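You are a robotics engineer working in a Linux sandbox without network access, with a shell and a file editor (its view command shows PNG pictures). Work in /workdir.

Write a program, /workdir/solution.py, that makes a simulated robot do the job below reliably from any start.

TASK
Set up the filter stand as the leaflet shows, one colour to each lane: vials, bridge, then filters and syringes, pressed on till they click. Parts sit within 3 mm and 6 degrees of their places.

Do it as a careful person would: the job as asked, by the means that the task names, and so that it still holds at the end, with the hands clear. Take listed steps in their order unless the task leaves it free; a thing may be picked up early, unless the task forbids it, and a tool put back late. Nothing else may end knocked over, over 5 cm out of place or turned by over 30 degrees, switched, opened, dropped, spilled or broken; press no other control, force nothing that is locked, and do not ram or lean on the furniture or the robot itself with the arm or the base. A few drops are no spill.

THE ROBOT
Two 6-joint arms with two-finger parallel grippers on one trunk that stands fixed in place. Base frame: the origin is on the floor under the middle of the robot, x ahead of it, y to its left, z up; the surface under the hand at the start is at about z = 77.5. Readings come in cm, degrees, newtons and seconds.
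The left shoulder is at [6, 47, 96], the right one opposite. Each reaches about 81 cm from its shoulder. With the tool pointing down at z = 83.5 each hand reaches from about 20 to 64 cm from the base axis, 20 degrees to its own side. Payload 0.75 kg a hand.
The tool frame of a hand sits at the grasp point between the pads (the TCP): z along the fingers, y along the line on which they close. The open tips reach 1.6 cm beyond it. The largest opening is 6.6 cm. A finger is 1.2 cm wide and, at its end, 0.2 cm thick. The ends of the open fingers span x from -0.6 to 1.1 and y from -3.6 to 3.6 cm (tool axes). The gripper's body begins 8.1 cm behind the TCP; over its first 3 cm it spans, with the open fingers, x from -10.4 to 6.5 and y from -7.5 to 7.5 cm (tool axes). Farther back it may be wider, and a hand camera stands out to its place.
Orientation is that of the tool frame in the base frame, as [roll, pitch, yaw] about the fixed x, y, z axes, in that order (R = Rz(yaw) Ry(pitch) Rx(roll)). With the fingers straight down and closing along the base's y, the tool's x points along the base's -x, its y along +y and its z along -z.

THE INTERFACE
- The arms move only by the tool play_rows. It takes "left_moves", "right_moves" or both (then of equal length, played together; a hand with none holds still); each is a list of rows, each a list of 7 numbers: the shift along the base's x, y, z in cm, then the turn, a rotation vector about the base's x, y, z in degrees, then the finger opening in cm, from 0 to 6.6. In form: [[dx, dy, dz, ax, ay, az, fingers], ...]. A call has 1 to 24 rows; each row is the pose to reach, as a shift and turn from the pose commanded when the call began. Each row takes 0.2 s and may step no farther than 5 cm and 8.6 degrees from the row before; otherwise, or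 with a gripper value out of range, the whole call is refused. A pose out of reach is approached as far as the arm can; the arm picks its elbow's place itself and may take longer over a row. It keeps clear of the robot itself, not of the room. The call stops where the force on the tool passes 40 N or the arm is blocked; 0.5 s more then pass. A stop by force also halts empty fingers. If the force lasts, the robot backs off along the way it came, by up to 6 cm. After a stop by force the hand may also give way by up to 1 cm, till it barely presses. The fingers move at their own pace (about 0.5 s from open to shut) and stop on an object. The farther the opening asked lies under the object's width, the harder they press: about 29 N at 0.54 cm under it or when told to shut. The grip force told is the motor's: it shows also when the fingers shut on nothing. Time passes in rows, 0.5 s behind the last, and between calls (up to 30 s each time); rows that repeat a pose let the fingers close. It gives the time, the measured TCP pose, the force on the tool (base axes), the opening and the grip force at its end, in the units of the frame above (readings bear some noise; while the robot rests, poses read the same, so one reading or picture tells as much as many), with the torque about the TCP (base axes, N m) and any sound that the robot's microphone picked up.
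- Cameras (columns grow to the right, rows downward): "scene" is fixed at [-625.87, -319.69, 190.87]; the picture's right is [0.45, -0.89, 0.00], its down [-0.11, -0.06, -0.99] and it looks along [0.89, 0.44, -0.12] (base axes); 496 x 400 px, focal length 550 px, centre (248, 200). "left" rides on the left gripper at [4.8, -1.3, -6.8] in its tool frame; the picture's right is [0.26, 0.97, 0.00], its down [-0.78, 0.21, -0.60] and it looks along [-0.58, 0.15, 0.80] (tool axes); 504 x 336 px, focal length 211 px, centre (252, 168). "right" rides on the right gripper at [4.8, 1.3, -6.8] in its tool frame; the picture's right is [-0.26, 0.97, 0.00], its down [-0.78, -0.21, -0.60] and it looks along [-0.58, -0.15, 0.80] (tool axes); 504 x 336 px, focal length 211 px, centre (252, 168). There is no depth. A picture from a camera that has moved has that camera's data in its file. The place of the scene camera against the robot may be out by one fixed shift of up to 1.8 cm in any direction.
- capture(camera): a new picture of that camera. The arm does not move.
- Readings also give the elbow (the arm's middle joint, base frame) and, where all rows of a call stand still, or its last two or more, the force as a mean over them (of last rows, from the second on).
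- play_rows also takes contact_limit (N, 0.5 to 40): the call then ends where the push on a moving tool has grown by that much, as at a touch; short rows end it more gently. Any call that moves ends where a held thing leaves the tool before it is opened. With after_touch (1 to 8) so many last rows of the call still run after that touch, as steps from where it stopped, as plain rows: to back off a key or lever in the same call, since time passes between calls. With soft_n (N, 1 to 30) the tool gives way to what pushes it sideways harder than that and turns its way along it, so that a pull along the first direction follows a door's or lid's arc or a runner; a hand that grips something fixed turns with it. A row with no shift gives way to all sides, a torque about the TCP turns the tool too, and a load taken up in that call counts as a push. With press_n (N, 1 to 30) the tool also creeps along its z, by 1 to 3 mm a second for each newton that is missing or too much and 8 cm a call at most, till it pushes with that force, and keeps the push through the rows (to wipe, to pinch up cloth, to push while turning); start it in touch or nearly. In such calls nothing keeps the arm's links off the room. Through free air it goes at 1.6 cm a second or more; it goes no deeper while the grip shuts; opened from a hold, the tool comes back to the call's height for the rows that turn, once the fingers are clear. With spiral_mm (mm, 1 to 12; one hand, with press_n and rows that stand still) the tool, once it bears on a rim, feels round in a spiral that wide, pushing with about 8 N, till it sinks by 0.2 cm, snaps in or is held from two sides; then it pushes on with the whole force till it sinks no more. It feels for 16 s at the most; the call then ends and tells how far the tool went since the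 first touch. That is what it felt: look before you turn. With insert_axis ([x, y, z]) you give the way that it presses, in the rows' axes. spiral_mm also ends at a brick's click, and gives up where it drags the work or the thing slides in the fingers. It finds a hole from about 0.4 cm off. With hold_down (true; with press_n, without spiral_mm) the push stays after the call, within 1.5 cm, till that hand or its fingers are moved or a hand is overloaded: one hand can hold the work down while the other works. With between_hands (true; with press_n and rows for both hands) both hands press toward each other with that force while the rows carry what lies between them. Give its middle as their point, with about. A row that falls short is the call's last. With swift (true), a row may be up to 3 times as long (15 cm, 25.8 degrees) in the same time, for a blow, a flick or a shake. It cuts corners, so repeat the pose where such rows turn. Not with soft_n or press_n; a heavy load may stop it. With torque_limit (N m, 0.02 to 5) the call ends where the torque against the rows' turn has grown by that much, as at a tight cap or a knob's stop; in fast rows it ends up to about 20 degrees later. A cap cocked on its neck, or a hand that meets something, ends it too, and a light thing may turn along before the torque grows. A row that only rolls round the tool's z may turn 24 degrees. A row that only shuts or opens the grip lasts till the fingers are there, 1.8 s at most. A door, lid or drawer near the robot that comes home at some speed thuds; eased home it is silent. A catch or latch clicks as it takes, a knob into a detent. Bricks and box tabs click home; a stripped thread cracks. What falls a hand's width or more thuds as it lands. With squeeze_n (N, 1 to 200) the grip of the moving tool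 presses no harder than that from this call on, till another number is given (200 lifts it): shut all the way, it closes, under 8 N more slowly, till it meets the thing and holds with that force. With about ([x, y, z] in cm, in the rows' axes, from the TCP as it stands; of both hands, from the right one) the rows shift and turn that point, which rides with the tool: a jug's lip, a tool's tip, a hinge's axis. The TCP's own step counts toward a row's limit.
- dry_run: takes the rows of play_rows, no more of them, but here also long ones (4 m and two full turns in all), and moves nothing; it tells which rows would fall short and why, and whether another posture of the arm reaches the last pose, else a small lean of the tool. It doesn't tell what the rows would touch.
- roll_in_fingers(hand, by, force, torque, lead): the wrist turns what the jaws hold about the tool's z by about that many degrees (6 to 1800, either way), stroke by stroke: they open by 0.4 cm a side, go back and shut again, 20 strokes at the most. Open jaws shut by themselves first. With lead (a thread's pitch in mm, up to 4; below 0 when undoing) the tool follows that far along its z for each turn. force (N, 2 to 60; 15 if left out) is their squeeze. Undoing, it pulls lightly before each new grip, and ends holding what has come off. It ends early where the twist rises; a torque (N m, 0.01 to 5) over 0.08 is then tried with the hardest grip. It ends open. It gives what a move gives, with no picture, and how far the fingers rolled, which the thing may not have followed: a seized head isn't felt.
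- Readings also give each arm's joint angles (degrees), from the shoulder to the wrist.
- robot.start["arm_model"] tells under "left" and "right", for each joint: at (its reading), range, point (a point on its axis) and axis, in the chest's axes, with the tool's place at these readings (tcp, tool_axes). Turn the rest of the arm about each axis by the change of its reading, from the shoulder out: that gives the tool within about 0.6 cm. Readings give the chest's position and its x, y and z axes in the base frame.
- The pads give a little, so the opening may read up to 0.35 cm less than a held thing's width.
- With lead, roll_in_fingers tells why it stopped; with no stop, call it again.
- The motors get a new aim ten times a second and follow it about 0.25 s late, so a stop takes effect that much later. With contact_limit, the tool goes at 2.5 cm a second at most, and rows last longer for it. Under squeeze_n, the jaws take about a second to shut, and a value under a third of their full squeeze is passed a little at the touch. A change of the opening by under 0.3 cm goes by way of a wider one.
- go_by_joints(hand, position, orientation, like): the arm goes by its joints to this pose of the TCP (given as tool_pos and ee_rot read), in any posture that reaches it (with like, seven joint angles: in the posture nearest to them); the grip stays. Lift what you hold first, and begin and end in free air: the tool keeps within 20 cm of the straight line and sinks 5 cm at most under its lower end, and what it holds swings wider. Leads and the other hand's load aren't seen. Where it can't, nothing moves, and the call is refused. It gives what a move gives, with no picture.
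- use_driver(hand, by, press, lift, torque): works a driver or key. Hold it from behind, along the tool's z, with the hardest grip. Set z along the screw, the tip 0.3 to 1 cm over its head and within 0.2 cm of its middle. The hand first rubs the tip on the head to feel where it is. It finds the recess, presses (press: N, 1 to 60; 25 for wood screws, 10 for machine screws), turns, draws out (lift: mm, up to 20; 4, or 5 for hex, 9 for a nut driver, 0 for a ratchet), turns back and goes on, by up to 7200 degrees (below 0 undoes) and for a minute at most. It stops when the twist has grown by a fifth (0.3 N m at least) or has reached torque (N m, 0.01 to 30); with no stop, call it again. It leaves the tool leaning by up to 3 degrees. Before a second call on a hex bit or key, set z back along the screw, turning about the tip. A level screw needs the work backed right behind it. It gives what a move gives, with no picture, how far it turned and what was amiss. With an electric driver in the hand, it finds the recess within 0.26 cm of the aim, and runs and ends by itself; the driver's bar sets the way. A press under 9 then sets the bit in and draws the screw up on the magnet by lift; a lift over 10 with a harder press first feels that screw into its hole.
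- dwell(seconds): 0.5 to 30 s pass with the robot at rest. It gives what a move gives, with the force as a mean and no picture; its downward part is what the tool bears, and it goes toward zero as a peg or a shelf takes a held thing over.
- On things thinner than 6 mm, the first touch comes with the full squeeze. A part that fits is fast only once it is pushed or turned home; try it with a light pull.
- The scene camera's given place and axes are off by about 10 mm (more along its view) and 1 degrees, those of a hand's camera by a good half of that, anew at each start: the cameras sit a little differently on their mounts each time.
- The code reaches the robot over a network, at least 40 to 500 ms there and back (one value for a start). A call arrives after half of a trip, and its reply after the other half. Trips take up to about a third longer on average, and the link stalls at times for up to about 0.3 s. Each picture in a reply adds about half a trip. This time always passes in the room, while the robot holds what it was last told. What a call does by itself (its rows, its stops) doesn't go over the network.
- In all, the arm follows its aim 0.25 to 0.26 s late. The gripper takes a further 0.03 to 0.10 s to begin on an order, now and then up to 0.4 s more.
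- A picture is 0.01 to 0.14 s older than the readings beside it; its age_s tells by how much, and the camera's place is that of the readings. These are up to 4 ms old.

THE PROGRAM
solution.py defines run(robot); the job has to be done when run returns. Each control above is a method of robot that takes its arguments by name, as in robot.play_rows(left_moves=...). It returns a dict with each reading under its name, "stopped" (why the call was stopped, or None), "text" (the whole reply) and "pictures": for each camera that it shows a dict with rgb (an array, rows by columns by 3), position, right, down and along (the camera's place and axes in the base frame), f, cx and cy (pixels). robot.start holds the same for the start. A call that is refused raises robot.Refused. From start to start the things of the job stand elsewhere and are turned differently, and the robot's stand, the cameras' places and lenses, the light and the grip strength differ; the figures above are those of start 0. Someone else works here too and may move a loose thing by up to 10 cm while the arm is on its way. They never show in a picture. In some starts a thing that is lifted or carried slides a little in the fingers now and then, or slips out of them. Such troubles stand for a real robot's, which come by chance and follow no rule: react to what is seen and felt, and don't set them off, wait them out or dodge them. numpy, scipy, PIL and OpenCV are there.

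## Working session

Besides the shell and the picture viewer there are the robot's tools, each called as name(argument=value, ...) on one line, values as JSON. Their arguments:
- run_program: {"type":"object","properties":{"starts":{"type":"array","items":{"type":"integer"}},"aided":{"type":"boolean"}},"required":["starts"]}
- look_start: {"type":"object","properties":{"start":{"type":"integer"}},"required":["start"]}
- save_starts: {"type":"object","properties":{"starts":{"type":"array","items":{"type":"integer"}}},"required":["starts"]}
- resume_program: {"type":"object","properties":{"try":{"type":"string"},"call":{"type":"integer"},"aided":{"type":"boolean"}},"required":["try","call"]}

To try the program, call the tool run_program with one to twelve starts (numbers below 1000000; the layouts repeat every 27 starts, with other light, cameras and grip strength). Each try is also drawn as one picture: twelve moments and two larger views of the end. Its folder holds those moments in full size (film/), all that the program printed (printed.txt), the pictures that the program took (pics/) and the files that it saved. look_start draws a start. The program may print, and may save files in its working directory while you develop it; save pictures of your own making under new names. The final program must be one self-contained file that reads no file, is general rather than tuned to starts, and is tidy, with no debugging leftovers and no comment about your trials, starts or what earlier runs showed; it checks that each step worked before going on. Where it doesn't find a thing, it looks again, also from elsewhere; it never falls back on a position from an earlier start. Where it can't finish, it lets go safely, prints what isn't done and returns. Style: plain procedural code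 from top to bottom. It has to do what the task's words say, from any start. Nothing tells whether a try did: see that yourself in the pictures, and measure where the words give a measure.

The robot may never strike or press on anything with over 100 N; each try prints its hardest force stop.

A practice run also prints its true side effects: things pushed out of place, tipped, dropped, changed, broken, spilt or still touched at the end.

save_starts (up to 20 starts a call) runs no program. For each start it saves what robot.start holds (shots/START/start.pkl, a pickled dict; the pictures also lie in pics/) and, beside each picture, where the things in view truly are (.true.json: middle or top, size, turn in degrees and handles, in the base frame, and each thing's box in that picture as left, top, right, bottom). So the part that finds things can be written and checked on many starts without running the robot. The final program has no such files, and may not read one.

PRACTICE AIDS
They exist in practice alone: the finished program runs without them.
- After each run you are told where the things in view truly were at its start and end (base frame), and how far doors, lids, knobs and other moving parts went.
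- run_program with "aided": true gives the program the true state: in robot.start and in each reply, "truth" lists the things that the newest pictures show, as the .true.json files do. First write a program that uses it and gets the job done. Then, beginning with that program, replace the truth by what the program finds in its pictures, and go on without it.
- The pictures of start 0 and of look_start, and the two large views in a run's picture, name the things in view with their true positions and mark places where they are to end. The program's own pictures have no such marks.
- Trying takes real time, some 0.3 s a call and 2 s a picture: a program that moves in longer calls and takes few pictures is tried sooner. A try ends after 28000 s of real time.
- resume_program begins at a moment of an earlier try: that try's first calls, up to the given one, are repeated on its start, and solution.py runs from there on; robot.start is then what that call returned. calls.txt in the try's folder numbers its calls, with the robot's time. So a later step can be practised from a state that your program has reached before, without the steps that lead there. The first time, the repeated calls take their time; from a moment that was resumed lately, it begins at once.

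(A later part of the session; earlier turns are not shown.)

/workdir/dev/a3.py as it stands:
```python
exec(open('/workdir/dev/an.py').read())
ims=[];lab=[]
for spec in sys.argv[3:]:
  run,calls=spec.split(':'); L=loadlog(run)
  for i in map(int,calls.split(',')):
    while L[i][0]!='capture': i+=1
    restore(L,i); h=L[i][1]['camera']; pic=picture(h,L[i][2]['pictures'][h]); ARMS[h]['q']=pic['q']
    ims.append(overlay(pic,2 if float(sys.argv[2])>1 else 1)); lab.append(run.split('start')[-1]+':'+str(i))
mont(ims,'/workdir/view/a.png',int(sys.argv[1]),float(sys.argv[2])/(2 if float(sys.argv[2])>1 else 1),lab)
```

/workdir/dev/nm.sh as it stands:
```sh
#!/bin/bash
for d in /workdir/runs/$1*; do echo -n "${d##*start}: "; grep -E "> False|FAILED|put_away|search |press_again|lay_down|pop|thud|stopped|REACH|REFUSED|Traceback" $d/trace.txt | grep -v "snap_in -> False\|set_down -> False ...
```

run_program(starts=[341,342,343,344,345,346,347,348,350,351,352,353])

```text
start 341: the program ran to its end; ended at 751 s after 506 calls; force stops 0; side effects: none; picture: runs/064_start341/film.png
truly, at the start (base frame, cm): filter stand middle [49.9, 22.7, 82.5], turned 93.0 degrees; port bridge middle [35.7, 23.3, 79.3], turned -81.0 degrees; collecting vial middle [39.9, 42.7, 80.3], turned -43.0 degrees; collecting vial middle [48.0, 54.6, 80.7], turned -86.0 degrees; disc filter middle [36.7, -6.1, 79.9], turned -83.0 degrees; sample syringe middle [58.1, -14.0, 84.4], turned -61.0 degrees; disc filter middle [37.9, -16.5, 79.9], turned -83.0 degrees; sample syringe middle [55.6, -9.5, 84.4], turned -61.0 degrees; disc filter middle [36.0, -1.0, 79.9], turned -83.0 degrees; sample syringe middle [50.4, -0.4, 84.4], turned -61.0 degrees; disc filter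 middle [37.3, -11.3, 79.9], turned -83.0 degrees; sample syringe middle [53.0, -4.9, 84.4], turned -61.0 degrees; filter block middle [37.0, -8.7, 78.5], turned -83.0 degrees; syringe block middle [54.3, -7.2, 79.9], turned -61.0 degrees; monitor middle [49.4, -41.6, 95.5], turned -102.0 degrees; vial tray middle [47.3, 56.0, 78.1], turned -103.0 degrees
truly, at the end (base frame, cm): filter stand middle [49.8, 22.7, 82.5], turned 93.0 degrees; port bridge middle [49.8, 22.7, 86.4], turned 93.0 degrees; collecting vial middle [50.3, 15.1, 81.0], turned 158.0 degrees; collecting vial middle [49.9, 20.1, 81.0], turned -105.0 degrees; collecting vial middle [49.6, 25.2, 81.0], turned -48.0 degrees; collecting vial middle [49.3, 30.1, 81.0], turned -116.0 degrees; disc filter middle [50.2, 15.2, 88.9], turned -80.0 degrees; sample syringe middle [50.2, 15.2, 95.7], turned -2.0 degrees; disc filter middle [49.9, 20.2, 88.9], turned 30.0 degrees; sample syringe middle [49.9, 20.2, 95.7], turned 29.0 degrees; sample syringe middle [49.6, 25.2, 95.7], turned 5.0 degrees; sample syringe middle [49.3, 30.2, 95.7], turned -137.0 degrees; monitor middle [49.4, -41.6, 95.5], turned -102.0 degrees; filter block middle [36.9, -8.6, 78.5], turned -83.0 degrees
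The filter stand is set up.
calls 507 cpu 41 heard ['snap', 'snap', 'snap', 'snap', 'snap, pop', 'snap', 'snap', 'snap, pop', 'snap', 'snap, pop', 'snap']

start 342: the program ran to its end; ended at 699 s after 435 calls; force stops 0; side effects: none; picture: runs/064_start342/film.png
truly, at the start (base frame, cm): filter stand middle [43.9, 25.9, 82.5], turned -85.0 degrees; port bridge middle [31.9, 40.4, 79.3], turned -90.0 degrees; collecting vial middle [57.4, 22.6, 80.3], turned -86.0 degrees; collecting vial middle [55.8, 31.2, 80.3], turned 34.0 degrees; collecting vial middle [32.0, 19.5, 80.3], turned -45.0 degrees; collecting vial middle [61.2, 33.5, 80.3], turned -75.0 degrees; disc filter middle [33.4, -5.3, 79.9], turned -73.0 degrees; sample syringe middle [53.2, -11.8, 84.4], turned -70.0 degrees; disc filter middle [36.4, -15.3, 79.9], turned -73.0 degrees; sample syringe middle [51.3, -6.9, 84.4], turned -70.0 degrees; disc filter middle [31.8, -0.3, 79.9], turned -73.0 degrees; sample syringe middle [47.7, 2.8, 84.4], turned -70.0 degrees; disc filter middle [34.9, -10.3, 79.9], turned -73.0 degrees; sample syringe middle [49.5, -2.0, 84.4], turned -70.0 degrees; filter block middle [34.1, -7.8, 78.5], turned -73.0 degrees; syringe block middle [50.4, -4.5, 79.9], turned -70.0 degrees
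truly, at the end (base frame, cm): filter stand middle [43.9, 25.9, 82.5], turned -85.0 degrees; port bridge middle [43.9, 25.9, 86.4], turned -85.0 degrees; collecting vial middle [44.1, 23.4, 81.0], turned 97.0 degrees; collecting vial middle [44.6, 18.5, 81.0], turned -171.0 degrees; disc filter middle [43.2, 33.4, 88.9], turned -49.0 degrees; sample syringe middle [43.2, 33.4, 95.7], turned -150.0 degrees; disc filter middle [43.6, 28.4, 88.9], turned 46.0 degrees; sample syringe middle [43.6, 28.4, 95.7], turned -174.0 degrees; disc filter middle [44.1, 23.4, 88.9], turned 142.0 degrees; sample syringe middle [44.1, 23.4, 95.7], turned 1.0 degrees; disc filter middle [44.6, 18.4, 88.9], turned -74.0 degrees; sample syringe middle [44.6, 18.4, 95.7], turned -6.0 degrees; monitor middle [49.4, -41.6, 95.5], turned -102.0 degrees; filter block middle [34.1, -7.7, 78.5], turned -73.0 degrees; vial tray middle [44.0, 52.0, 78.1], turned -90.0 degrees
The filter stand is set up.
calls 436 cpu 40 heard ['snap', 'snap', 'snap', 'snap', 'snap, pop', 'snap', 'snap, pop', 'snap', 'snap', 'snap']

start 343: the program ran to its end; ended at 693 s after 428 calls; force stops 0; side effects: none; picture: runs/064_start343/film.png
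truly, at the start (base frame, cm): filter stand middle [52.4, -5.6, 82.5], turned 97.0 degrees; port bridge middle [40.2, -3.9, 79.3], turned 78.0 degrees; collecting vial middle [65.0, 1.7, 80.3], turned -98.0 degrees; collecting vial middle [35.3, 12.3, 80.3], turned -163.0 degrees; collecting vial middle [37.3, 18.2, 80.3], turned 40.0 degrees; collecting vial middle [61.0, 13.3, 80.3], turned -93.0 degrees; disc filter middle [42.1, -36.2, 79.9], turned -97.0 degrees; sample syringe middle [54.5, -43.7, 84.4], turned -121.0 degrees; disc filter middle [40.8, -46.5, 79.9], turned -97.0 degrees; sample syringe middle [57.2, -39.2, 84.4], turned -121.0 degrees; disc filter middle [42.8, -31.0, 79.9], turned -97.0 degrees; sample syringe middle [62.5, -30.3, 84.4], turned -121.0 degrees; disc filter middle [41.4, -41.4, 79.9], turned -97.0 degrees; sample syringe middle [59.8, -34.8, 84.4], turned -121.0 degrees; filter block middle [41.8, -38.8, 78.5], turned -97.0 degrees; vial tray middle [49.0, 22.0, 78.1], turned -90.0 degrees
truly, at the end (base frame, cm): filter stand middle [52.4, -5.6, 82.5], turned 97.0 degrees; port bridge middle [52.4, -5.5, 86.4], turned 97.0 degrees; collecting vial middle [53.3, -13.0, 81.0], turned -164.0 degrees; collecting vial middle [52.7, -8.0, 81.0], turned 155.0 degrees; collecting vial middle [52.1, -3.1, 81.0], turned -98.0 degrees; collecting vial middle [51.5, 1.9, 81.0], turned -146.0 degrees; disc filter middle [53.3, -13.0, 88.9], turned 4.0 degrees; sample syringe middle [53.3, -13.0, 95.7], turned -44.0 degrees; disc filter middle [52.7, -8.0, 88.9], turned 70.0 degrees; sample syringe middle [52.7, -8.0, 95.7], turned -124.0 degrees; disc filter middle [52.1, -3.0, 88.9], turned -172.0 degrees; sample syringe middle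 [52.1, -3.0, 95.7], turned -156.0 degrees; disc filter middle [51.5, 1.9, 88.9], turned 11.0 degrees; sample syringe middle [51.5, 1.9, 95.7], turned -89.0 degrees; filter block middle [41.9, -38.8, 78.5], turned -97.0 degrees; vial tray middle [49.0, 22.0, 78.1], turned -90.0 degrees
The filter stand is set up.
calls 429 cpu 78 heard ['snap', 'snap', 'snap', 'snap', 'snap', 'snap', 'snap', 'snap, pop', 'snap']

start 344: the program ran to its end; ended at 724 s after 407 calls; force stops 0; side effects: none; picture: runs/064_start344/film.png
truly, at the start (base frame, cm): filter stand middle [41.9, -5.3, 82.5], turned -98.0 degrees; port bridge middle [28.0, 1.3, 79.3], turned -78.0 degrees; collecting vial middle [58.6, -9.5, 80.3], turned -83.0 degrees; collecting vial middle [56.1, 18.4, 80.3], turned 70.0 degrees; collecting vial middle [31.9, 23.9, 80.3], turned -66.0 degrees; disc filter middle [30.5, -37.6, 79.9], turned -114.0 degrees; sample syringe middle [54.9, -46.6, 84.4], turned -63.0 degrees; disc filter middle [26.3, -47.1, 79.9], turned -114.0 degrees; sample syringe middle [52.5, -42.0, 84.4], turned -63.0 degrees; disc filter middle [32.5, -32.8, 79.9], turned -114.0 degrees; sample syringe middle [47.8, -32.7, 84.4], turned -63.0 degrees; disc filter middle [28.4, -42.3, 79.9], turned -114.0 degrees; sample syringe middle [50.2, -37.3, 84.4], turned -63.0 degrees; filter block middle [29.4, -39.9, 78.5], turned -114.0 degrees; vial tray middle [44.0, 17.0, 78.1], turned -90.0 degrees; syringe block middle [51.4, -39.6, 79.9], turned -63.0 degrees
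truly, at the end (base frame, cm): filter stand middle [41.9, -5.3, 82.5], turned -98.0 degrees; port bridge middle [41.9, -5.4, 86.4], turned -98.0 degrees; collecting vial middle [40.9, -12.7, 81.0], turned 8.0 degrees; disc filter middle [42.2, -2.9, 88.9], turned -158.0 degrees; disc filter middle [41.5, -7.8, 88.9], turned 9.0 degrees; sample syringe middle [41.5, -7.8, 95.7], turned 164.0 degrees; disc filter middle [40.9, -12.8, 88.9], turned 1.0 degrees; sample syringe middle [40.9, -12.8, 95.7], turned 171.0 degrees; filter block middle [29.3, -40.0, 78.5], turned -114.0 degrees; syringe block middle [51.4, -39.6, 79.9], turned -63.0 degrees
The filter stand is set up.
calls 408 cpu 37 heard ['snap', 'snap', 'snap', 'snap', 'snap, pop', 'snap', 'snap', 'snap', 'snap']

start 345: the program ran to its end; ended at 842 s after 531 calls; force stops 0; side effects: none; picture: runs/064_start345/film.png
truly, at the start (base frame, cm): filter stand middle [47.2, 24.2, 82.5], turned -86.0 degrees; port bridge middle [31.4, 23.0, 79.3], turned -120.0 degrees; collecting vial middle [26.0, 46.2, 80.3], turned -73.0 degrees; collecting vial middle [65.5, 23.2, 80.3], turned 125.0 degrees; collecting vial middle [31.8, 38.8, 80.3], turned -92.0 degrees; collecting vial middle [45.1, 53.6, 80.7], turned -100.0 degrees; disc filter middle [37.8, -2.5, 79.9], turned -97.0 degrees; sample syringe middle [51.1, -12.2, 84.4], turned -83.0 degrees; disc filter middle [36.6, -12.9, 79.9], turned -97.0 degrees; sample syringe middle [50.5, -7.0, 84.4], turned -83.0 degrees; disc filter middle [38.4, 2.6, 79.9], turned -97.0 degrees; sample syringe middle [49.3, 3.3, 84.4], turned -83.0 degrees; disc filter middle [37.2, -7.7, 79.9], turned -97.0 degrees; sample syringe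 middle [49.9, -1.8, 84.4], turned -83.0 degrees; filter block middle [37.5, -5.1, 78.5], turned -97.0 degrees; syringe block middle [50.2, -4.4, 79.9], turned -83.0 degrees
truly, at the end (base frame, cm): filter stand middle [47.1, 24.2, 82.5], turned -86.0 degrees; port bridge middle [47.2, 24.1, 86.4], turned -86.0 degrees; collecting vial middle [46.6, 31.6, 81.0], turned 141.0 degrees; collecting vial middle [47.0, 26.6, 81.0], turned -20.0 degrees; collecting vial middle [47.2, 21.7, 81.0], turned -23.0 degrees; collecting vial middle [47.7, 16.7, 81.0], turned -31.0 degrees; disc filter middle [46.7, 31.6, 88.9], turned -58.0 degrees; sample syringe middle [46.7, 31.6, 95.7], turned -169.0 degrees; disc filter middle [47.0, 26.6, 88.9], turned -155.0 degrees; sample syringe middle [47.0, 26.6, 95.7], turned 169.0 degrees; sample syringe middle [47.3, 21.6, 95.7], turned 162.0 degrees; disc filter middle [47.6, 16.6, 88.9], turned -75.0 degrees; sample syringe middle [47.6, 16.6, 95.7], turned -13.0 degrees; monitor middle [49.4, -41.6, 95.5], turned -102.0 degrees; filter block middle [37.4, -5.1, 78.5], turned -97.0 degrees
The filter stand is set up.
calls 532 cpu 47 heard ['snap', 'snap', 'snap', 'snap', 'snap, pop', 'snap', 'snap', 'snap, pop', 'snap', 'snap, pop', 'snap']

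start 346: the program ran to its end; ended at 628 s after 409 calls; force stops 0; side effects: none; picture: runs/064_start346/film.png
truly, at the start (base frame, cm): filter stand middle [51.5, -2.0, 82.5], turned 164.0 degrees; port bridge middle [30.9, 5.3, 79.3], turned -88.0 degrees; collecting vial middle [58.6, 19.3, 80.3], turned 16.0 degrees; collecting vial middle [31.8, 22.7, 80.3], turned 97.0 degrees; collecting vial middle [51.9, 26.2, 80.7], turned 12.0 degrees; collecting vial middle [60.5, 25.4, 80.3], turned 164.0 degrees; disc filter middle [40.0, -25.1, 79.9], turned -108.0 degrees; disc filter middle [36.8, -35.0, 79.9], turned -108.0 degrees; disc filter middle [41.6, -20.1, 79.9], turned -108.0 degrees; disc filter middle [38.4, -30.0, 79.9], turned -108.0 degrees; sample syringe middle [55.5, -23.6, 84.4], turned -87.0 degrees; monitor middle [54.4, -61.6, 95.5], turned -102.0 degrees; vial tray middle [46.5, 26.2, 78.1], turned -97.0 degrees; filter block middle [39.2, -27.5, 78.5], turned -108.0 degrees
truly, at the end (base frame, cm): filter stand middle [51.5, -2.0, 82.5], turned 164.0 degrees; port bridge middle [51.5, -2.0, 86.4], turned 164.0 degrees; collecting vial middle [58.6, -4.0, 81.0], turned 56.0 degrees; collecting vial middle [53.8, -2.6, 81.0], turned -152.0 degrees; collecting vial middle [49.0, -1.3, 81.0], turned 52.0 degrees; disc filter middle [58.7, -4.0, 88.9], turned 4.0 degrees; sample syringe middle [58.7, -4.0, 95.7], turned 9.0 degrees; disc filter middle [53.9, -2.6, 88.9], turned -13.0 degrees; sample syringe middle [53.9, -2.6, 95.7], turned 72.0 degrees; disc filter middle [49.1, -1.3, 88.9], turned -12.0 degrees; sample syringe middle [49.1, -1.3, 95.7], turned -31.0 degrees; filter block middle [39.1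, -27.6, 78.5], turned -108.0 degrees
The filter stand is set up.
calls 410 cpu 38 heard ['snap', 'snap', 'snap', 'snap', 'snap', 'snap', 'snap', 'snap, pop', 'snap']

start 347: the program ran to its end; ended at 734 s after 383 calls; force stops 0; side effects: none; picture: runs/064_start347/film.png
truly, at the start (base frame, cm): filter stand middle [47.8, -1.9, 82.5], turned -93.0 degrees; port bridge middle [31.7, -2.7, 79.3], turned -90.0 degrees; collecting vial middle [56.5, 5.5, 80.3], turned 93.0 degrees; collecting vial middle [24.8, 10.5, 80.3], turned 43.0 degrees; collecting vial middle [31.3, 23.9, 80.3], turned 116.0 degrees; collecting vial middle [26.1, 33.5, 80.3], turned -126.0 degrees; sample syringe middle [55.1, -41.2, 84.4], turned -61.0 degrees; disc filter middle [32.2, -42.5, 79.9], turned -73.0 degrees; sample syringe middle [52.6, -36.6, 84.4], turned -61.0 degrees; sample syringe middle [47.5, -27.6, 84.4], turned -61.0 degrees; disc filter middle [30.7, -37.5, 79.9], turned -73.0 degrees; sample syringe middle [50.0, -32.1, 84.4], turned -61.0 degrees; filter block middle [29.9, -35.0, 78.5], turned -73.0 degrees; syringe block middle [51.3, -34.4, 79.9], turned -61.0 degrees; vial tray middle [44.0, 22.0, 78.1], turned -90.0 degrees; monitor middle [49.4, -71.6, 95.5], turned -102.0 degrees
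truly, at the end (base frame, cm): filter stand middle [47.8, -1.9, 82.5], turned -93.0 degrees; port bridge middle [47.8, -1.9, 86.4], turned -93.0 degrees; collecting vial middle [48.2, 5.5, 81.0], turned 20.0 degrees; collecting vial middle [47.9, 0.6, 81.0], turned 25.0 degrees; collecting vial middle [47.6, -4.4, 81.0], turned -7.0 degrees; collecting vial middle [47.4, -9.4, 81.0], turned -78.0 degrees; disc filter middle [48.2, 5.6, 88.9], turned -163.0 degrees; sample syringe middle [48.2, 5.6, 95.7], turned 35.0 degrees; disc filter middle [47.9, 0.6, 88.9], turned 85.0 degrees; sample syringe middle [47.9, 0.6, 95.7], turned 29.0 degrees; disc filter middle [47.6, -4.4, 88.9], turned -171.0 degrees; sample syringe middle [47.6, -4.4, 95.7], turned 34.0 degrees; disc filter middle [47.3, -9.4, 88.9], turned -3.0 degrees; sample syringe middle [47.3, -9.4, 95.7], turned 98.0 degrees; filter block middle [29.8, -35.1, 78.5], turned -73.0 degrees; vial tray middle [44.0, 22.0, 78.1], turned -90.0 degrees
The filter stand is set up.
calls 384 cpu 43 heard ['snap', 'snap', 'snap', 'snap', 'snap', 'snap', 'snap', 'snap']

start 348: the program ran to its end; ended at 737 s after 472 calls; force stops 0; side effects: none; picture: runs/064_start348/film.png
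truly, at the start (base frame, cm): filter stand middle [58.9, 21.8, 82.5], turned 87.0 degrees; port bridge middle [41.4, 20.1, 79.3], turned 92.0 degrees; collecting vial middle [30.9, 45.0, 80.3], turned 35.0 degrees; collecting vial middle [33.5, 28.9, 80.3], turned -86.0 degrees; collecting vial middle [51.6, 60.5, 80.3], turned 8.0 degrees; collecting vial middle [61.8, 56.7, 80.3], turned 62.0 degrees; disc filter middle [46.3, -8.3, 79.9], turned -117.0 degrees; sample syringe middle [63.2, -19.2, 84.4], turned -72.0 degrees; disc filter middle [41.6, -17.6, 79.9], turned -117.0 degrees; sample syringe middle [61.5, -14.3, 84.4], turned -72.0 degrees; disc filter middle [48.6, -3.7, 79.9], turned -117.0 degrees; sample syringe middle [58.3, -4.4, 84.4], turned -72.0 degrees; disc filter middle [44.0, -13.0, 79.9], turned -117.0 degrees; sample syringe middle [59.9, -9.3, 84.4], turned -72.0 degrees; filter block middle [45.1, -10.6, 78.5], turned -117.0 degrees; vial tray middle [49.0, 47.0, 78.1], turned -90.0 degrees
truly, at the end (base frame, cm): filter stand middle [58.9, 21.8, 82.5], turned 87.0 degrees; port bridge middle [58.9, 21.9, 86.4], turned 87.0 degrees; collecting vial middle [59.1, 24.4, 81.0], turned 34.0 degrees; collecting vial middle [59.3, 29.4, 81.0], turned 99.0 degrees; disc filter middle [58.5, 14.4, 88.9], turned -81.0 degrees; sample syringe middle [58.5, 14.4, 95.7], turned 3.0 degrees; disc filter middle [58.8, 19.4, 88.9], turned -122.0 degrees; sample syringe middle [58.8, 19.4, 95.7], turned -4.0 degrees; disc filter middle [59.0, 24.4, 88.9], turned -49.0 degrees; sample syringe middle [59.0, 24.4, 95.7], turned 3.0 degrees; disc filter middle [59.2, 29.4, 88.9], turned 15.0 degrees; sample syringe middle [59.2, 29.4, 95.7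], turned -124.0 degrees; monitor middle [54.4, -46.6, 95.5], turned -102.0 degrees; filter block middle [45.0, -10.6, 78.5], turned -117.0 degrees; vial tray middle [49.0, 47.0, 78.1], turned -90.0 degrees
The filter stand is set up.
calls 473 cpu 46 heard ['snap', 'snap', 'snap', 'snap', 'snap', 'snap', 'snap', 'snap']

start 350: the program ran to its end; ended at 764 s after 485 calls; force stops 0; side effects: none; picture: runs/064_start350/film.png
truly, at the start (base frame, cm): filter stand middle [59.0, 16.2, 82.5], turned 170.0 degrees; port bridge middle [37.8, 27.1, 79.3], turned -98.0 degrees; collecting vial middle [48.4, 30.7, 80.3], turned -61.0 degrees; collecting vial middle [50.8, 40.1, 80.3], turned 97.0 degrees; collecting vial middle [30.8, 54.6, 80.3], turned 10.0 degrees; disc filter middle [44.5, -3.3, 79.9], turned -96.0 degrees; sample syringe middle [53.3, -13.3, 84.4], turned -91.0 degrees; disc filter middle [43.5, -13.6, 79.9], turned -96.0 degrees; sample syringe middle [53.3, -8.1, 84.4], turned -91.0 degrees; disc filter middle [45.1, 1.9, 79.9], turned -96.0 degrees; sample syringe middle [53.5, 2.3, 84.4], turned -91.0 degrees; disc filter middle [44.0, -8.4, 79.9], turned -96.0 degrees; sample syringe middle [53.4, -2.9, 84.4], turned -91.0 degrees; filter block middle [44.3, -5.8, 78.5], turned -96.0 degrees; vial tray middle [44.0, 52.0, 78.1], turned -90.0 degrees; syringe block middle [53.4, -5.5, 79.9], turned -91.0 degrees
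truly, at the end (base frame, cm): filter stand middle [59.0, 16.2, 82.5], turned 170.0 degrees; port bridge middle [59.1, 16.2, 86.4], turned 170.0 degrees; collecting vial middle [66.5, 14.9, 81.0], turned 56.0 degrees; collecting vial middle [61.5, 15.8, 81.0], turned 152.0 degrees; disc filter middle [66.5, 14.9, 88.9], turned -82.0 degrees; sample syringe middle [66.5, 14.9, 95.7], turned -157.0 degrees; disc filter middle [61.6, 15.7, 88.9], turned -11.0 degrees; sample syringe middle [61.6, 15.7, 95.7], turned -147.0 degrees; disc filter middle [56.6, 16.6, 88.9], turned -66.0 degrees; sample syringe middle [56.6, 16.6, 95.7], turned -93.0 degrees; disc filter middle [51.7, 17.5, 88.9], turned -58.0 degrees; monitor middle [49.4, -41.6, 95.5], turned -102.0 degrees; vial tray middle [44.0, 52.0, 78.1], turned -90.0 degrees
The filter stand is set up.
calls 486 cpu 55 heard ['snap', 'snap', 'snap', 'snap', 'snap', 'snap, pop', 'snap', 'snap, pop', 'snap', 'snap, pop', 'snap']

start 351: the program ran to its end; ended at 610 s after 409 calls; force stops 0; side effects: none; picture: runs/064_start351/film.png
truly, at the start (base frame, cm): filter stand middle [59.4, 15.6, 82.5], turned 9.0 degrees; port bridge middle [27.5, 21.3, 79.3], turned 100.0 degrees; collecting vial middle [28.6, 42.9, 80.3], turned 114.0 degrees; collecting vial middle [36.0, 28.6, 80.3], turned -139.0 degrees; collecting vial middle [50.9, 30.3, 80.3], turned -89.0 degrees; collecting vial middle [31.6, 52.0, 80.3], turned -123.0 degrees; disc filter middle [32.7, -4.7, 79.9], turned -69.0 degrees; sample syringe middle [47.1, -16.1, 84.4], turned -112.0 degrees; disc filter middle [36.3, -14.4, 79.9], turned -69.0 degrees; sample syringe middle [49.1, -11.3, 84.4], turned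 -112.0 degrees; disc filter middle [30.9, 0.2, 79.9], turned -69.0 degrees; sample syringe middle [52.9, -1.6, 84.4], turned -112.0 degrees; disc filter middle [34.5, -9.5, 79.9], turned -69.0 degrees; sample syringe middle [51.0, -6.5, 84.4], turned -112.0 degrees; filter block middle [33.6, -7.1, 78.5], turned -69.0 degrees; syringe block middle [50.0, -8.9, 79.9], turned -112.0 degrees
truly, at the end (base frame, cm): filter stand middle [59.4, 15.6, 82.5], turned 9.0 degrees; port bridge middle [59.5, 15.6, 86.4], turned 9.0 degrees; collecting vial middle [52.0, 14.4, 81.0], turned -104.0 degrees; collecting vial middle [56.9, 15.1, 81.0], turned 50.0 degrees; collecting vial middle [61.9, 16.0, 81.0], turned 13.0 degrees; collecting vial middle [66.8, 16.8, 81.0], turned -37.0 degrees; disc filter middle [52.1, 14.4, 88.9], turned 8.0 degrees; sample syringe middle [52.1, 14.4, 95.7], turned -26.0 degrees; disc filter middle [57.0, 15.2, 88.9], turned -56.0 degrees; sample syringe middle [57.0, 15.2, 95.7], turned -98.0 degrees; disc filter middle [61.9, 16.0, 88.9], turned -72.0 degrees; sample syringe middle [61.9, 16.0, 95.7], turned -107.0 degrees; disc filter middle [66.9, 16.8, 88.9], turned 16.0 degrees; sample syringe middle [66.9, 16.8, 95.7], turned -130.0 degrees; monitor middle [49.4, -41.6, 95.5], turned -102.0 degrees; filter block middle [33.7, -7.2, 78.5], turned -70.0 degrees
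The filter stand is set up.
calls 410 cpu 35 heard ['snap', 'snap', 'snap', 'snap', 'snap', 'snap', 'snap', 'snap']

start 352: the program ran to its end; ended at 804 s after 474 calls; force stops 0; side effects: none; picture: runs/064_start352/film.png
truly, at the start (base frame, cm): filter stand middle [52.9, -1.4, 82.5], turned -89.0 degrees; port bridge middle [40.9, -3.4, 79.3], turned 91.0 degrees; collecting vial middle [65.3, -8.8, 80.3], turned 138.0 degrees; collecting vial middle [37.9, 39.5, 80.3], turned 170.0 degrees; collecting vial middle [63.8, 10.1, 80.3], turned -159.0 degrees; collecting vial middle [34.5, 2.4, 80.3], turned 142.0 degrees; disc filter middle [42.2, -28.1, 79.9], turned -109.0 degrees; sample syringe middle [53.7, -37.3, 84.4], turned -117.0 degrees; disc filter middle [38.9, -37.9, 79.9], turned -109.0 degrees; sample syringe middle [56.1, -32.6, 84.4], turned -117.0 degrees; disc filter middle [43.8, -23.2, 79.9], turned -109.0 degrees; sample syringe middle [60.8, -23.4, 84.4], turned -117.0 degrees; disc filter middle [40.5, -33.0, 79.9], turned -109.0 degrees; sample syringe middle [58.5, -28.0, 84.4], turned -117.0 degrees; filter block middle [41.4, -30.6, 78.5], turned -109.0 degrees; syringe block middle [57.3, -30.3, 79.9], turned -117.0 degrees
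truly, at the end (base frame, cm): filter stand middle [52.9, -1.4, 82.5], turned -89.0 degrees; port bridge middle [52.9, -1.4, 86.4], turned -89.0 degrees; collecting vial middle [52.9, 1.1, 81.0], turned 6.0 degrees; collecting vial middle [53.0, -3.9, 81.0], turned -115.0 degrees; collecting vial middle [53.1, -8.9, 81.0], turned 169.0 degrees; sample syringe middle [52.8, 6.1, 95.7], turned -57.0 degrees; disc filter middle [52.9, 1.1, 88.9], turned 23.0 degrees; sample syringe middle [52.9, 1.1, 95.7], turned -65.0 degrees; disc filter middle [53.0, -3.9, 88.9], turned 7.0 degrees; sample syringe middle [53.0, -3.9, 95.7], turned -169.0 degrees; disc filter middle [53.1, -8.9, 88.9], turned -17.0 degrees; sample syringe middle [53.1, -8.9, 95.7], turned -122.0 degrees; filter block middle [41.3, -30.6, 78.5], turned -109.0 degrees; vial tray middle [49.0, 27.0, 78.1], turned -90.0 degrees
The filter stand is set up.
calls 475 cpu 47 heard ['snap', 'snap', 'snap', 'snap', 'snap', 'snap', 'snap, pop', 'snap', 'snap']

start 353: the program ran to its end; ended at 627 s after 402 calls; force stops 0; side effects: none; picture: runs/064_start353/film.png
truly, at the start (base frame, cm): filter stand middle [57.7, 2.1, 82.5], turned -68.0 degrees; port bridge middle [34.5, 16.3, 79.3], turned 90.0 degrees; collecting vial middle [45.2, 12.2, 80.3], turned 6.0 degrees; collecting vial middle [46.9, 40.3, 80.3], turned -107.0 degrees; collecting vial middle [65.4, 31.7, 80.3], turned 91.0 degrees; collecting vial middle [64.9, 19.7, 80.3], turned 113.0 degrees; disc filter middle [41.0, -26.7, 79.9], turned -108.0 degrees; sample syringe middle [59.4, -36.5, 84.4], turned -73.0 degrees; disc filter middle [37.7, -36.5, 79.9], turned -108.0 degrees; sample syringe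 middle [57.9, -31.5, 84.4], turned -73.0 degrees; disc filter middle [42.6, -21.7, 79.9], turned -108.0 degrees; sample syringe middle [54.9, -21.5, 84.4], turned -73.0 degrees; disc filter middle [39.4, -31.6, 79.9], turned -108.0 degrees; sample syringe middle [56.4, -26.5, 84.4], turned -73.0 degrees; vial tray middle [49.0, 27.0, 78.1], turned -90.0 degrees; filter block middle [40.2, -29.1, 78.5], turned -108.0 degrees
truly, at the end (base frame, cm): filter stand middle [57.7, 2.1, 82.5], turned -68.0 degrees; port bridge middle [57.7, 2.1, 86.4], turned -68.0 degrees; collecting vial middle [56.7, 4.4, 81.0], turned 98.0 degrees; collecting vial middle [58.6, -0.1, 81.0], turned 34.0 degrees; collecting vial middle [60.5, -4.9, 81.0], turned 145.0 degrees; sample syringe middle [54.9, 9.1, 95.7], turned -26.0 degrees; disc filter middle [56.8, 4.4, 88.9], turned 173.0 degrees; sample syringe middle [56.8, 4.4, 95.7], turned -41.0 degrees; disc filter middle [58.6, -0.2, 88.9], turned -20.0 degrees; sample syringe middle [58.6, -0.2, 95.7], turned 31.0 degrees; disc filter middle [60.5, -4.8, 88.9], turned -4.0 degrees; sample syringe middle [60.5, -4.8, 95.7], turned 42.0 degrees; filter block middle [40.2, -29.1, 78.5], turned -108.0 degrees; vial tray middle [49.0, 27.0, 78.1], turned -90.0 degrees
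The filter stand is set up.
calls 403 cpu 47 heard ['snap', 'snap', 'snap', 'snap', 'snap', 'snap', 'snap', 'snap']
```

```bash
cd /workdir && dev/nm.sh 064; cp -r src dev/src_064; ls runs/064_start344/film | tail -5
```

```text
341: 304  snap, pop |307 press_again green filter|335 lower left blue syringe 1.27 -> False|354 lower left blue syringe 1.27 -> False|372 lower left blue syringe 1.27 -> False|426  snap, pop |429 press_again yellow filter|441 travel FAILED right [ 56.26 -13.08 92.37]|491  snap, pop |494 press_again red filter|
342: 307  snap, pop |310 press_again green filter|336 lower left blue syringe 1.27 -> False|363  snap, pop |366 press_again blue filter|
343: 413  snap, pop |416 press_again green filter|
344: 309  snap, pop |312 press_again green filter|
345: 151 take -> False|312  snap, pop |315 press_again green filter|368 lower left yellow syringe 1.27 -> False|397  snap, pop |400 press_again yellow filter|433 lower left red syringe 1.27 -> False|450 lower left red syringe 1.27 -> False|469 lower left red syringe 1.27 -> False|487 lower left red syringe 1.27 -> False|513  snap, pop |516 press_again red filter|
346: 395  snap, pop |398 press_again red filter|
347: 
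348: 322 lower right blue syringe 0.35 -> False|
350: 336  snap, pop |339 press_again blue filter|394 lower left red syringe 1.27 -> False|424  snap, pop |427 press_again red filter|468  snap, pop |471 press_again yellow filter|
351: 
352: 422  snap, pop |425 press_again blue filter|
353: 
07_306s.png
08_421s.png
09_522s.png
10_680s.png
11_724s.png
```

View /workdir/runs/064_start344/film.png

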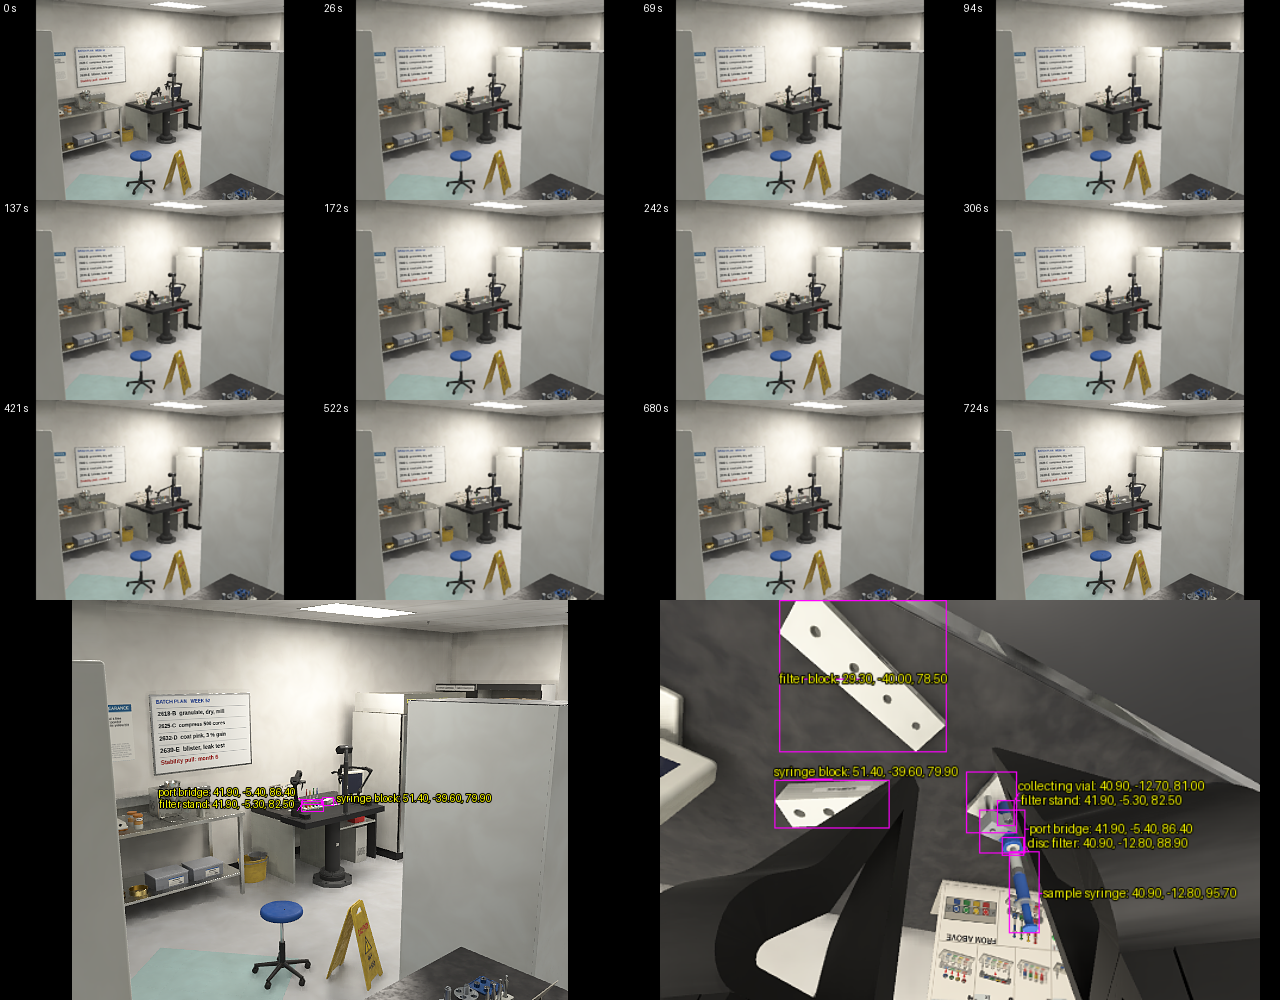

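```bash
cd /workdir && python3 dev/an.py 064_start345 432-446 449-464 468-482 486-500 504-514 | cut -c1-150; python3 dev/a3.py 3 0.85 064_start345:432,449,468,486,504,367
```

```text
432 l 5 dq [0. 0. 0. 0. 0. 0.] F [3. -1. 4.] op 1.53 | est [-0.02 0.15 1.41] tilt 2.1 
433 capture
434 l 3 dq [-0.16 0.06 -0.2 0.06 0.02 -0.04] F [-11. 0. -2.] op 1.53 | est [0.09 0.23 1.44] tilt 2.3 
435 l 3 dq [0.31 -0.04 -0.04 0.01 -0.31 0.06] F [-3. 1. -1.] op 1.53 | est [0.15 0.01 1.44] tilt 2.6 
436 l 4 dq [0.02 1.03 0.01 -0.01 -0.1 0.12] F [-12. -0. 0.] op 1.53 | est [0.07 0. 0.69] tilt 1.6 
437 l 3 dq [0.01 0.23 -0.15 0.02 0.09 0.01] F [-14. 0. 2.] op 1.53 | est [0.09 -0.01 0.6 ] tilt 1.4 
438 l 3 dq [-0.01 0.09 -0.02 0.2 -0. 0.02] F [-10. 0. 4.] op 1.53 | est [0.11 -0.07 0.59] tilt 1.3 
439 l 3 dq [0.01 0.05 0.09 0.21 -0.06 -0.02] F [-10. -0. 7.] op 1.53 | est [0.1 -0.15 0.56] tilt 1.2 
440 l 3 dq [0.01 0.2 -0.2 0.12 0.19 0.02] F [-12. 1. 8.] op 1.53 | est [0.12 -0.19 0.55] tilt 1.0 
441 l 3 dq [-0.18 0.37 -0.2 0.54 0.32 0.22] F [-12. 2. 10.] op 1.53 | est [0.14 -0.23 0.54] tilt 0.8 
442 l 2 dq [0.04 0.09 -0.19 0.05 0.2 0.16] F [2. 0. -2.] op 1.53 | est [0.14 -0.26 0.59] tilt 0.7 
443 l 3 dq [0.01 -0.17 -0.31 -0.12 0.23 0.74] F [-1. -0. -8.] op 1.53 | est [0.15 -0.2 0.83] tilt 0.3 
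444 l 4 dq [0. -0.25 -0.48 -0.06 0.52 0.55] F [-1. -0. -8.] op 1.53 | est [0.16 -0.15 1.25] tilt 0.2 
445 l 3 dq [-0.03 -0.54 -0.3 -0.58 0.69 0.66] F [-1. 0. -7.] op 1.53 | est [-0. 0.09 1.71] tilt 0.4 
446 l 5 dq [-7.36 -0.81 -0.95 -3.58 5.12 -4.99] F [6. -0. -6.] op 1.53 | est [0.21 6.32 2.59] tilt 2.0 
449 l 4 dq [0. 0. 0. 0. 0. 0.] F [4. -0. 4.] op 1.53 | est [0.17 0.09 1.46] tilt 2.2 
450 capture
451 l 3 dq [-0.2 -0.01 0.48 0.12 -0. -0.1 ] F [8. -1. 2.] op 1.53 | est [0.04 0.19 1.32] tilt 1.8 
452 l 3 dq [0.16 0.05 -0.07 -0.02 0.04 -0.01] F [-8. -0. -3.] op 1.53 | est [0.01 0.08 1.31] tilt 1.8 
453 l 3 dq [0.14 0.02 -0.22 0.06 0.08 0.06] F [-10. 1. -3.] op 1.53 | est [0.05 -0.03 1.4 ] tilt 1.9 
454 l 4 dq [0. 0.51 0.2 -0.08 -0.26 -0.24] F [-6. 1. 2.] op 1.53 | est [0.01 -0.02 0.91] tilt 1.6 
455 l 3 dq [-0. 0.47 -0.08 0.01 0.04 -0.18] F [-6. 0. 3.] op 1.53 | est [0.01 -0.03 0.61] tilt 1.3 
456 l 3 dq [-0. 0.03 0.01 0. -0.04 -0.09] F [-4. 0. 4.] op 1.53 | est [0.02 -0.03 0.58] tilt 1.4 
457 l 3 dq [-0.03 0.38 -0.34 0.22 0.37 0.25] F [-14. 0. 5.] op 1.53 | est [0.02 -0.07 0.54] tilt 0.8 
458 l 3 dq [0. 0.02 0.03 0.12 -0.03 0.09] F [-2. 2. 9.] op 1.53 | est [0.02 -0.1 0.54] tilt 0.7 
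459 l 3 dq [-0.02 0.19 -0.01 0.44 0.13 0.39] F [-13. 1. 9.] op 1.53 | est [-0.03 -0.21 0.53] tilt 0.1 
460 l 3 dq [0. 0.13 -0.11 0.17 0.09 -0. ] F [-9. 1. 12.] op 1.53 | est [-0. -0.27 0.53] tilt 0.2 
461 l 2 dq [0.09 -0.01 -0.23 0.01 0.01 0.45] F [-6. 2. -4.] op 1.53 | est [0.04 -0.32 0.62] tilt 0.1 
462 l 3 dq [-0.03 -0.03 -0.62 -0.09 0.31 0.63] F [-0. -1. -7.] op 1.53 | est [0.18 -0.24 0.89] tilt 0.2 
463 l 4 dq [-0.06 -0.27 -0.03 0.04 0.56 0.02] F [6. -2. -5.] op 1.53 | est [0.04 -0.2 1.19] tilt 0.2 
464 l 3 dq [-0.03 -0.61 -0.57 -0.46 0.6 0.87] F [-1. -1. -8.] op 1.53 | est [0.03 0.01 1.81] tilt 0.6 
468 l 4 dq [0. 0. 0. 0. 0. 0.] F [4. 0. 4.] op 1.53 | est [0.15 0.06 1.45] tilt 2.2 
469 capture
470 l 3 dq [-0.06 0.06 -0.13 -0.02 0.09 0.01] F [-10. -1. -3.] op 1.53 | est [0.2 0.12 1.46] tilt 2.3 
471 l 3 dq [0.22 0.02 -0.03 0.08 -0.11 -0.03] F [-8. 0. -1.] op 1.53 | est [0.2 -0.07 1.46] tilt 2.3 
472 l 4 dq [0.01 0.8 -0. -0.01 -0.08 -0.41] F [-0. 0. 3.] op 1.53 | est [0.19 -0.09 0.88] tilt 1.9 
473 l 3 dq [-0.04 0.39 0.04 0.02 -0.01 -0.11] F [-6. 0. 3.] op 1.53 | est [0.16 -0.07 0.59] tilt 1.6 
474 l 3 dq [-0.02 0.15 -0.09 0.13 0.12 0.07] F [-12. 0. 4.] op 1.53 | est [0.16 -0.1 0.57] tilt 1.3 
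475 l 3 dq [-0.01 0.02 0.05 0.12 -0.05 0.01] F [-1. 1. 8.] op 1.53 | est [0.16 -0.12 0.56] tilt 1.3 
476 l 3 dq [-0.04 0.14 0.04 0.39 0. 0.05] F [-6. 2. 9.] op 1.53 | est [0.17 -0.22 0.54] tilt 1.0 
477 l 3 dq [-0.05 0.16 -0.01 0.38 0.04 0.12] F [-5. 0. 12.] op 1.53 | est [0.18 -0.3 0.54] tilt 0.7 
478 l 3 dq [0.01 0.14 -0.08 0.19 0.22 0.03] F [-7. 2. 12.] op 1.53 | est [0.14 -0.36 0.55] tilt 0.6 
479 l 2 dq [0.01 -0.1 0.08 0.05 -0.06 0.09] F [1. 1. -2.] op 1.53 | est [0.13 -0.38 0.6 ] tilt 0.6 
480 l 3 dq [0.03 -0.2 -0.28 -0.21 0.36 0.68] F [-1. -1. -7.] op 1.53 | est [0.07 -0.3 0.85] tilt 0.2 
481 l 4 dq [0.06 -0.24 -0.86 0.01 0.69 0.81] F [-2. -2. -7.] op 1.53 | est [0.17 -0.31 1.44] tilt 0.2 
482 l 3 dq [-0.21 -0.13 -0.62 -0.36 0.84 0.57] F [2. -2. -7.] op 1.53 | est [0.14 -0.01 1.79] tilt 0.3 
486 l 5 dq [0. 0. 0. 0. 0. 0.] F [0. -0. 4.] op 1.53 | est [0.25 0.02 1.46] tilt 2.1 
487 capture
488 l 3 dq [-0.21 -0.01 0.42 0.01 0.01 0.03] F [9. -0. 2.] op 1.53 | est [0.11 0.16 1.32] tilt 1.8 
489 l 3 dq [0.03 0.01 0.67 0.05 -0.25 -0.36] F [9. 1. 1.] op 1.53 | est [-0.1 0.11 1.05] tilt 1.5 
490 l 3 dq [0.02 0.24 0.12 -0.02 -0.07 -0.09] F [-7. 1. 2.] op 1.53 | est [-0.16 0.1 0.82] tilt 1.3 
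491 l 3 dq [-0.04 0.33 -0.07 -0.05 0.05 0. ] F [-8. -1. 2.] op 1.53 | est [-0.17 0.14 0.61] tilt 1.1 
492 l 3 dq [-0.02 0.18 -0.07 0.21 0.15 0.09] F [-13. 0. 2.] op 1.53 | est [-0.19 0.09 0.58] tilt 0.7 
493 l 3 dq [-0.01 0.06 -0. 0.11 -0.02 0.13] F [-10. 0. 4.] op 1.53 | est [-0.18 0.07 0.56] tilt 0.6 
494 l 3 dq [-0.1 0.24 -0.09 0.39 0.2 0.03] F [-9. -0. 8.] op 1.53 | est [-0.17 0.02 0.55] tilt 0.2 
495 l 3 dq [-0.06 0.18 -0.12 0.21 0.18 -0. ] F [-13. -0. 10.] op 1.53 | est [-0.16 -0.01 0.56] tilt 0.3 
496 l 3 dq [0.02 0.08 -0.06 0.09 0.03 0. ] F [-4. 2. 13.] op 1.53 | est [-0.14 -0.05 0.55] tilt 0.4 
497 l 2 dq [0.04 -0.02 -0.06 0.03 0.06 0.51] F [-2. -1. -5.] op 1.53 | est [-0.18 -0.06 0.6 ] tilt 0.5 
498 l 3 dq [0.01 -0.51 -0.27 -0.13 0.45 0.48] F [1. -0. -6.] op 1.53 | est [-0.22 0. 1.1 ] tilt 0.3 
499 l 3 dq [0.04 -0.16 -0.65 -0.09 0.42 0.41] F [-2. -1. -6.] op 1.53 | est [-0.1 0.03 1.48] tilt 0.1 
500 l 2 dq [0.2 -0.31 -0.64 -0.37 0.45 0.68] F [-1. 2. -7.] op 1.53 | est [-0.08 0.04 1.91] tilt 0.6 
504 l 5 dq [0. 0. 0. 0. 0. 0.] F [3. -0. 4.] op 1.53 | est [0.16 0.11 1.49] tilt 2.0 
505 capture
506 l 3 dq [-0.37 0.05 0.43 0.05 -0.1 -0.5 ] F [10. -0. 2.] op 1.53 | est [0.16 0.34 1.31] tilt 2.1 
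507 l 3 dq [0.32 -0.02 -0.06 -0.06 -0.02 0.01] F [-11. 0. -2.] op 1.53 | est [0.11 0.13 1.33] tilt 2.2 
508 l 4 dq [-0.02 0.67 -0.02 0.02 0. -0.16] F [-5. 0. 2.] op 1.53 | est [0.08 0.13 0.87] tilt 1.6 
509 l 3 dq [-0.01 0.39 -0.01 0.04 0.01 -0.06] F [-6. 0. 3.] op 1.53 | est [0.05 0.13 0.61] tilt 1.3 
510 l 3 dq [0.03 0.22 -0.1 -0.09 0.05 0.14] F [-5. 0. 2.] op 1.53 | est [0.04 0.14 0.48] tilt 1.2 
511 l 3 dq [-0.09 0.36 0.03 0.06 -0.04 -0.18] F [-1. 1. 3.] op 1.53 | est [0.04 0.18 0.22] tilt 0.9 
512 l 3 dq [0.01 0.12 0. -0.06 -0. -0.09] F [2. 1. 4.] op 1.53 | est [0.03 0.19 0.12] tilt 0.9 
513 l 3 dq [0.01 0.32 0.09 0.09 -0.08 0.03] F [-4. 1. 4.] op 1.53 | est [-0.02 0.16 -0.13] tilt 0.6 snap, pop
514 l 4 dq [0.05 0.17 -0.13 -0.06 0.07 0.15] F [-2. 1. 1.] op 3.13 | est [-0.03 0.15 -0.21] tilt 0.7 
```

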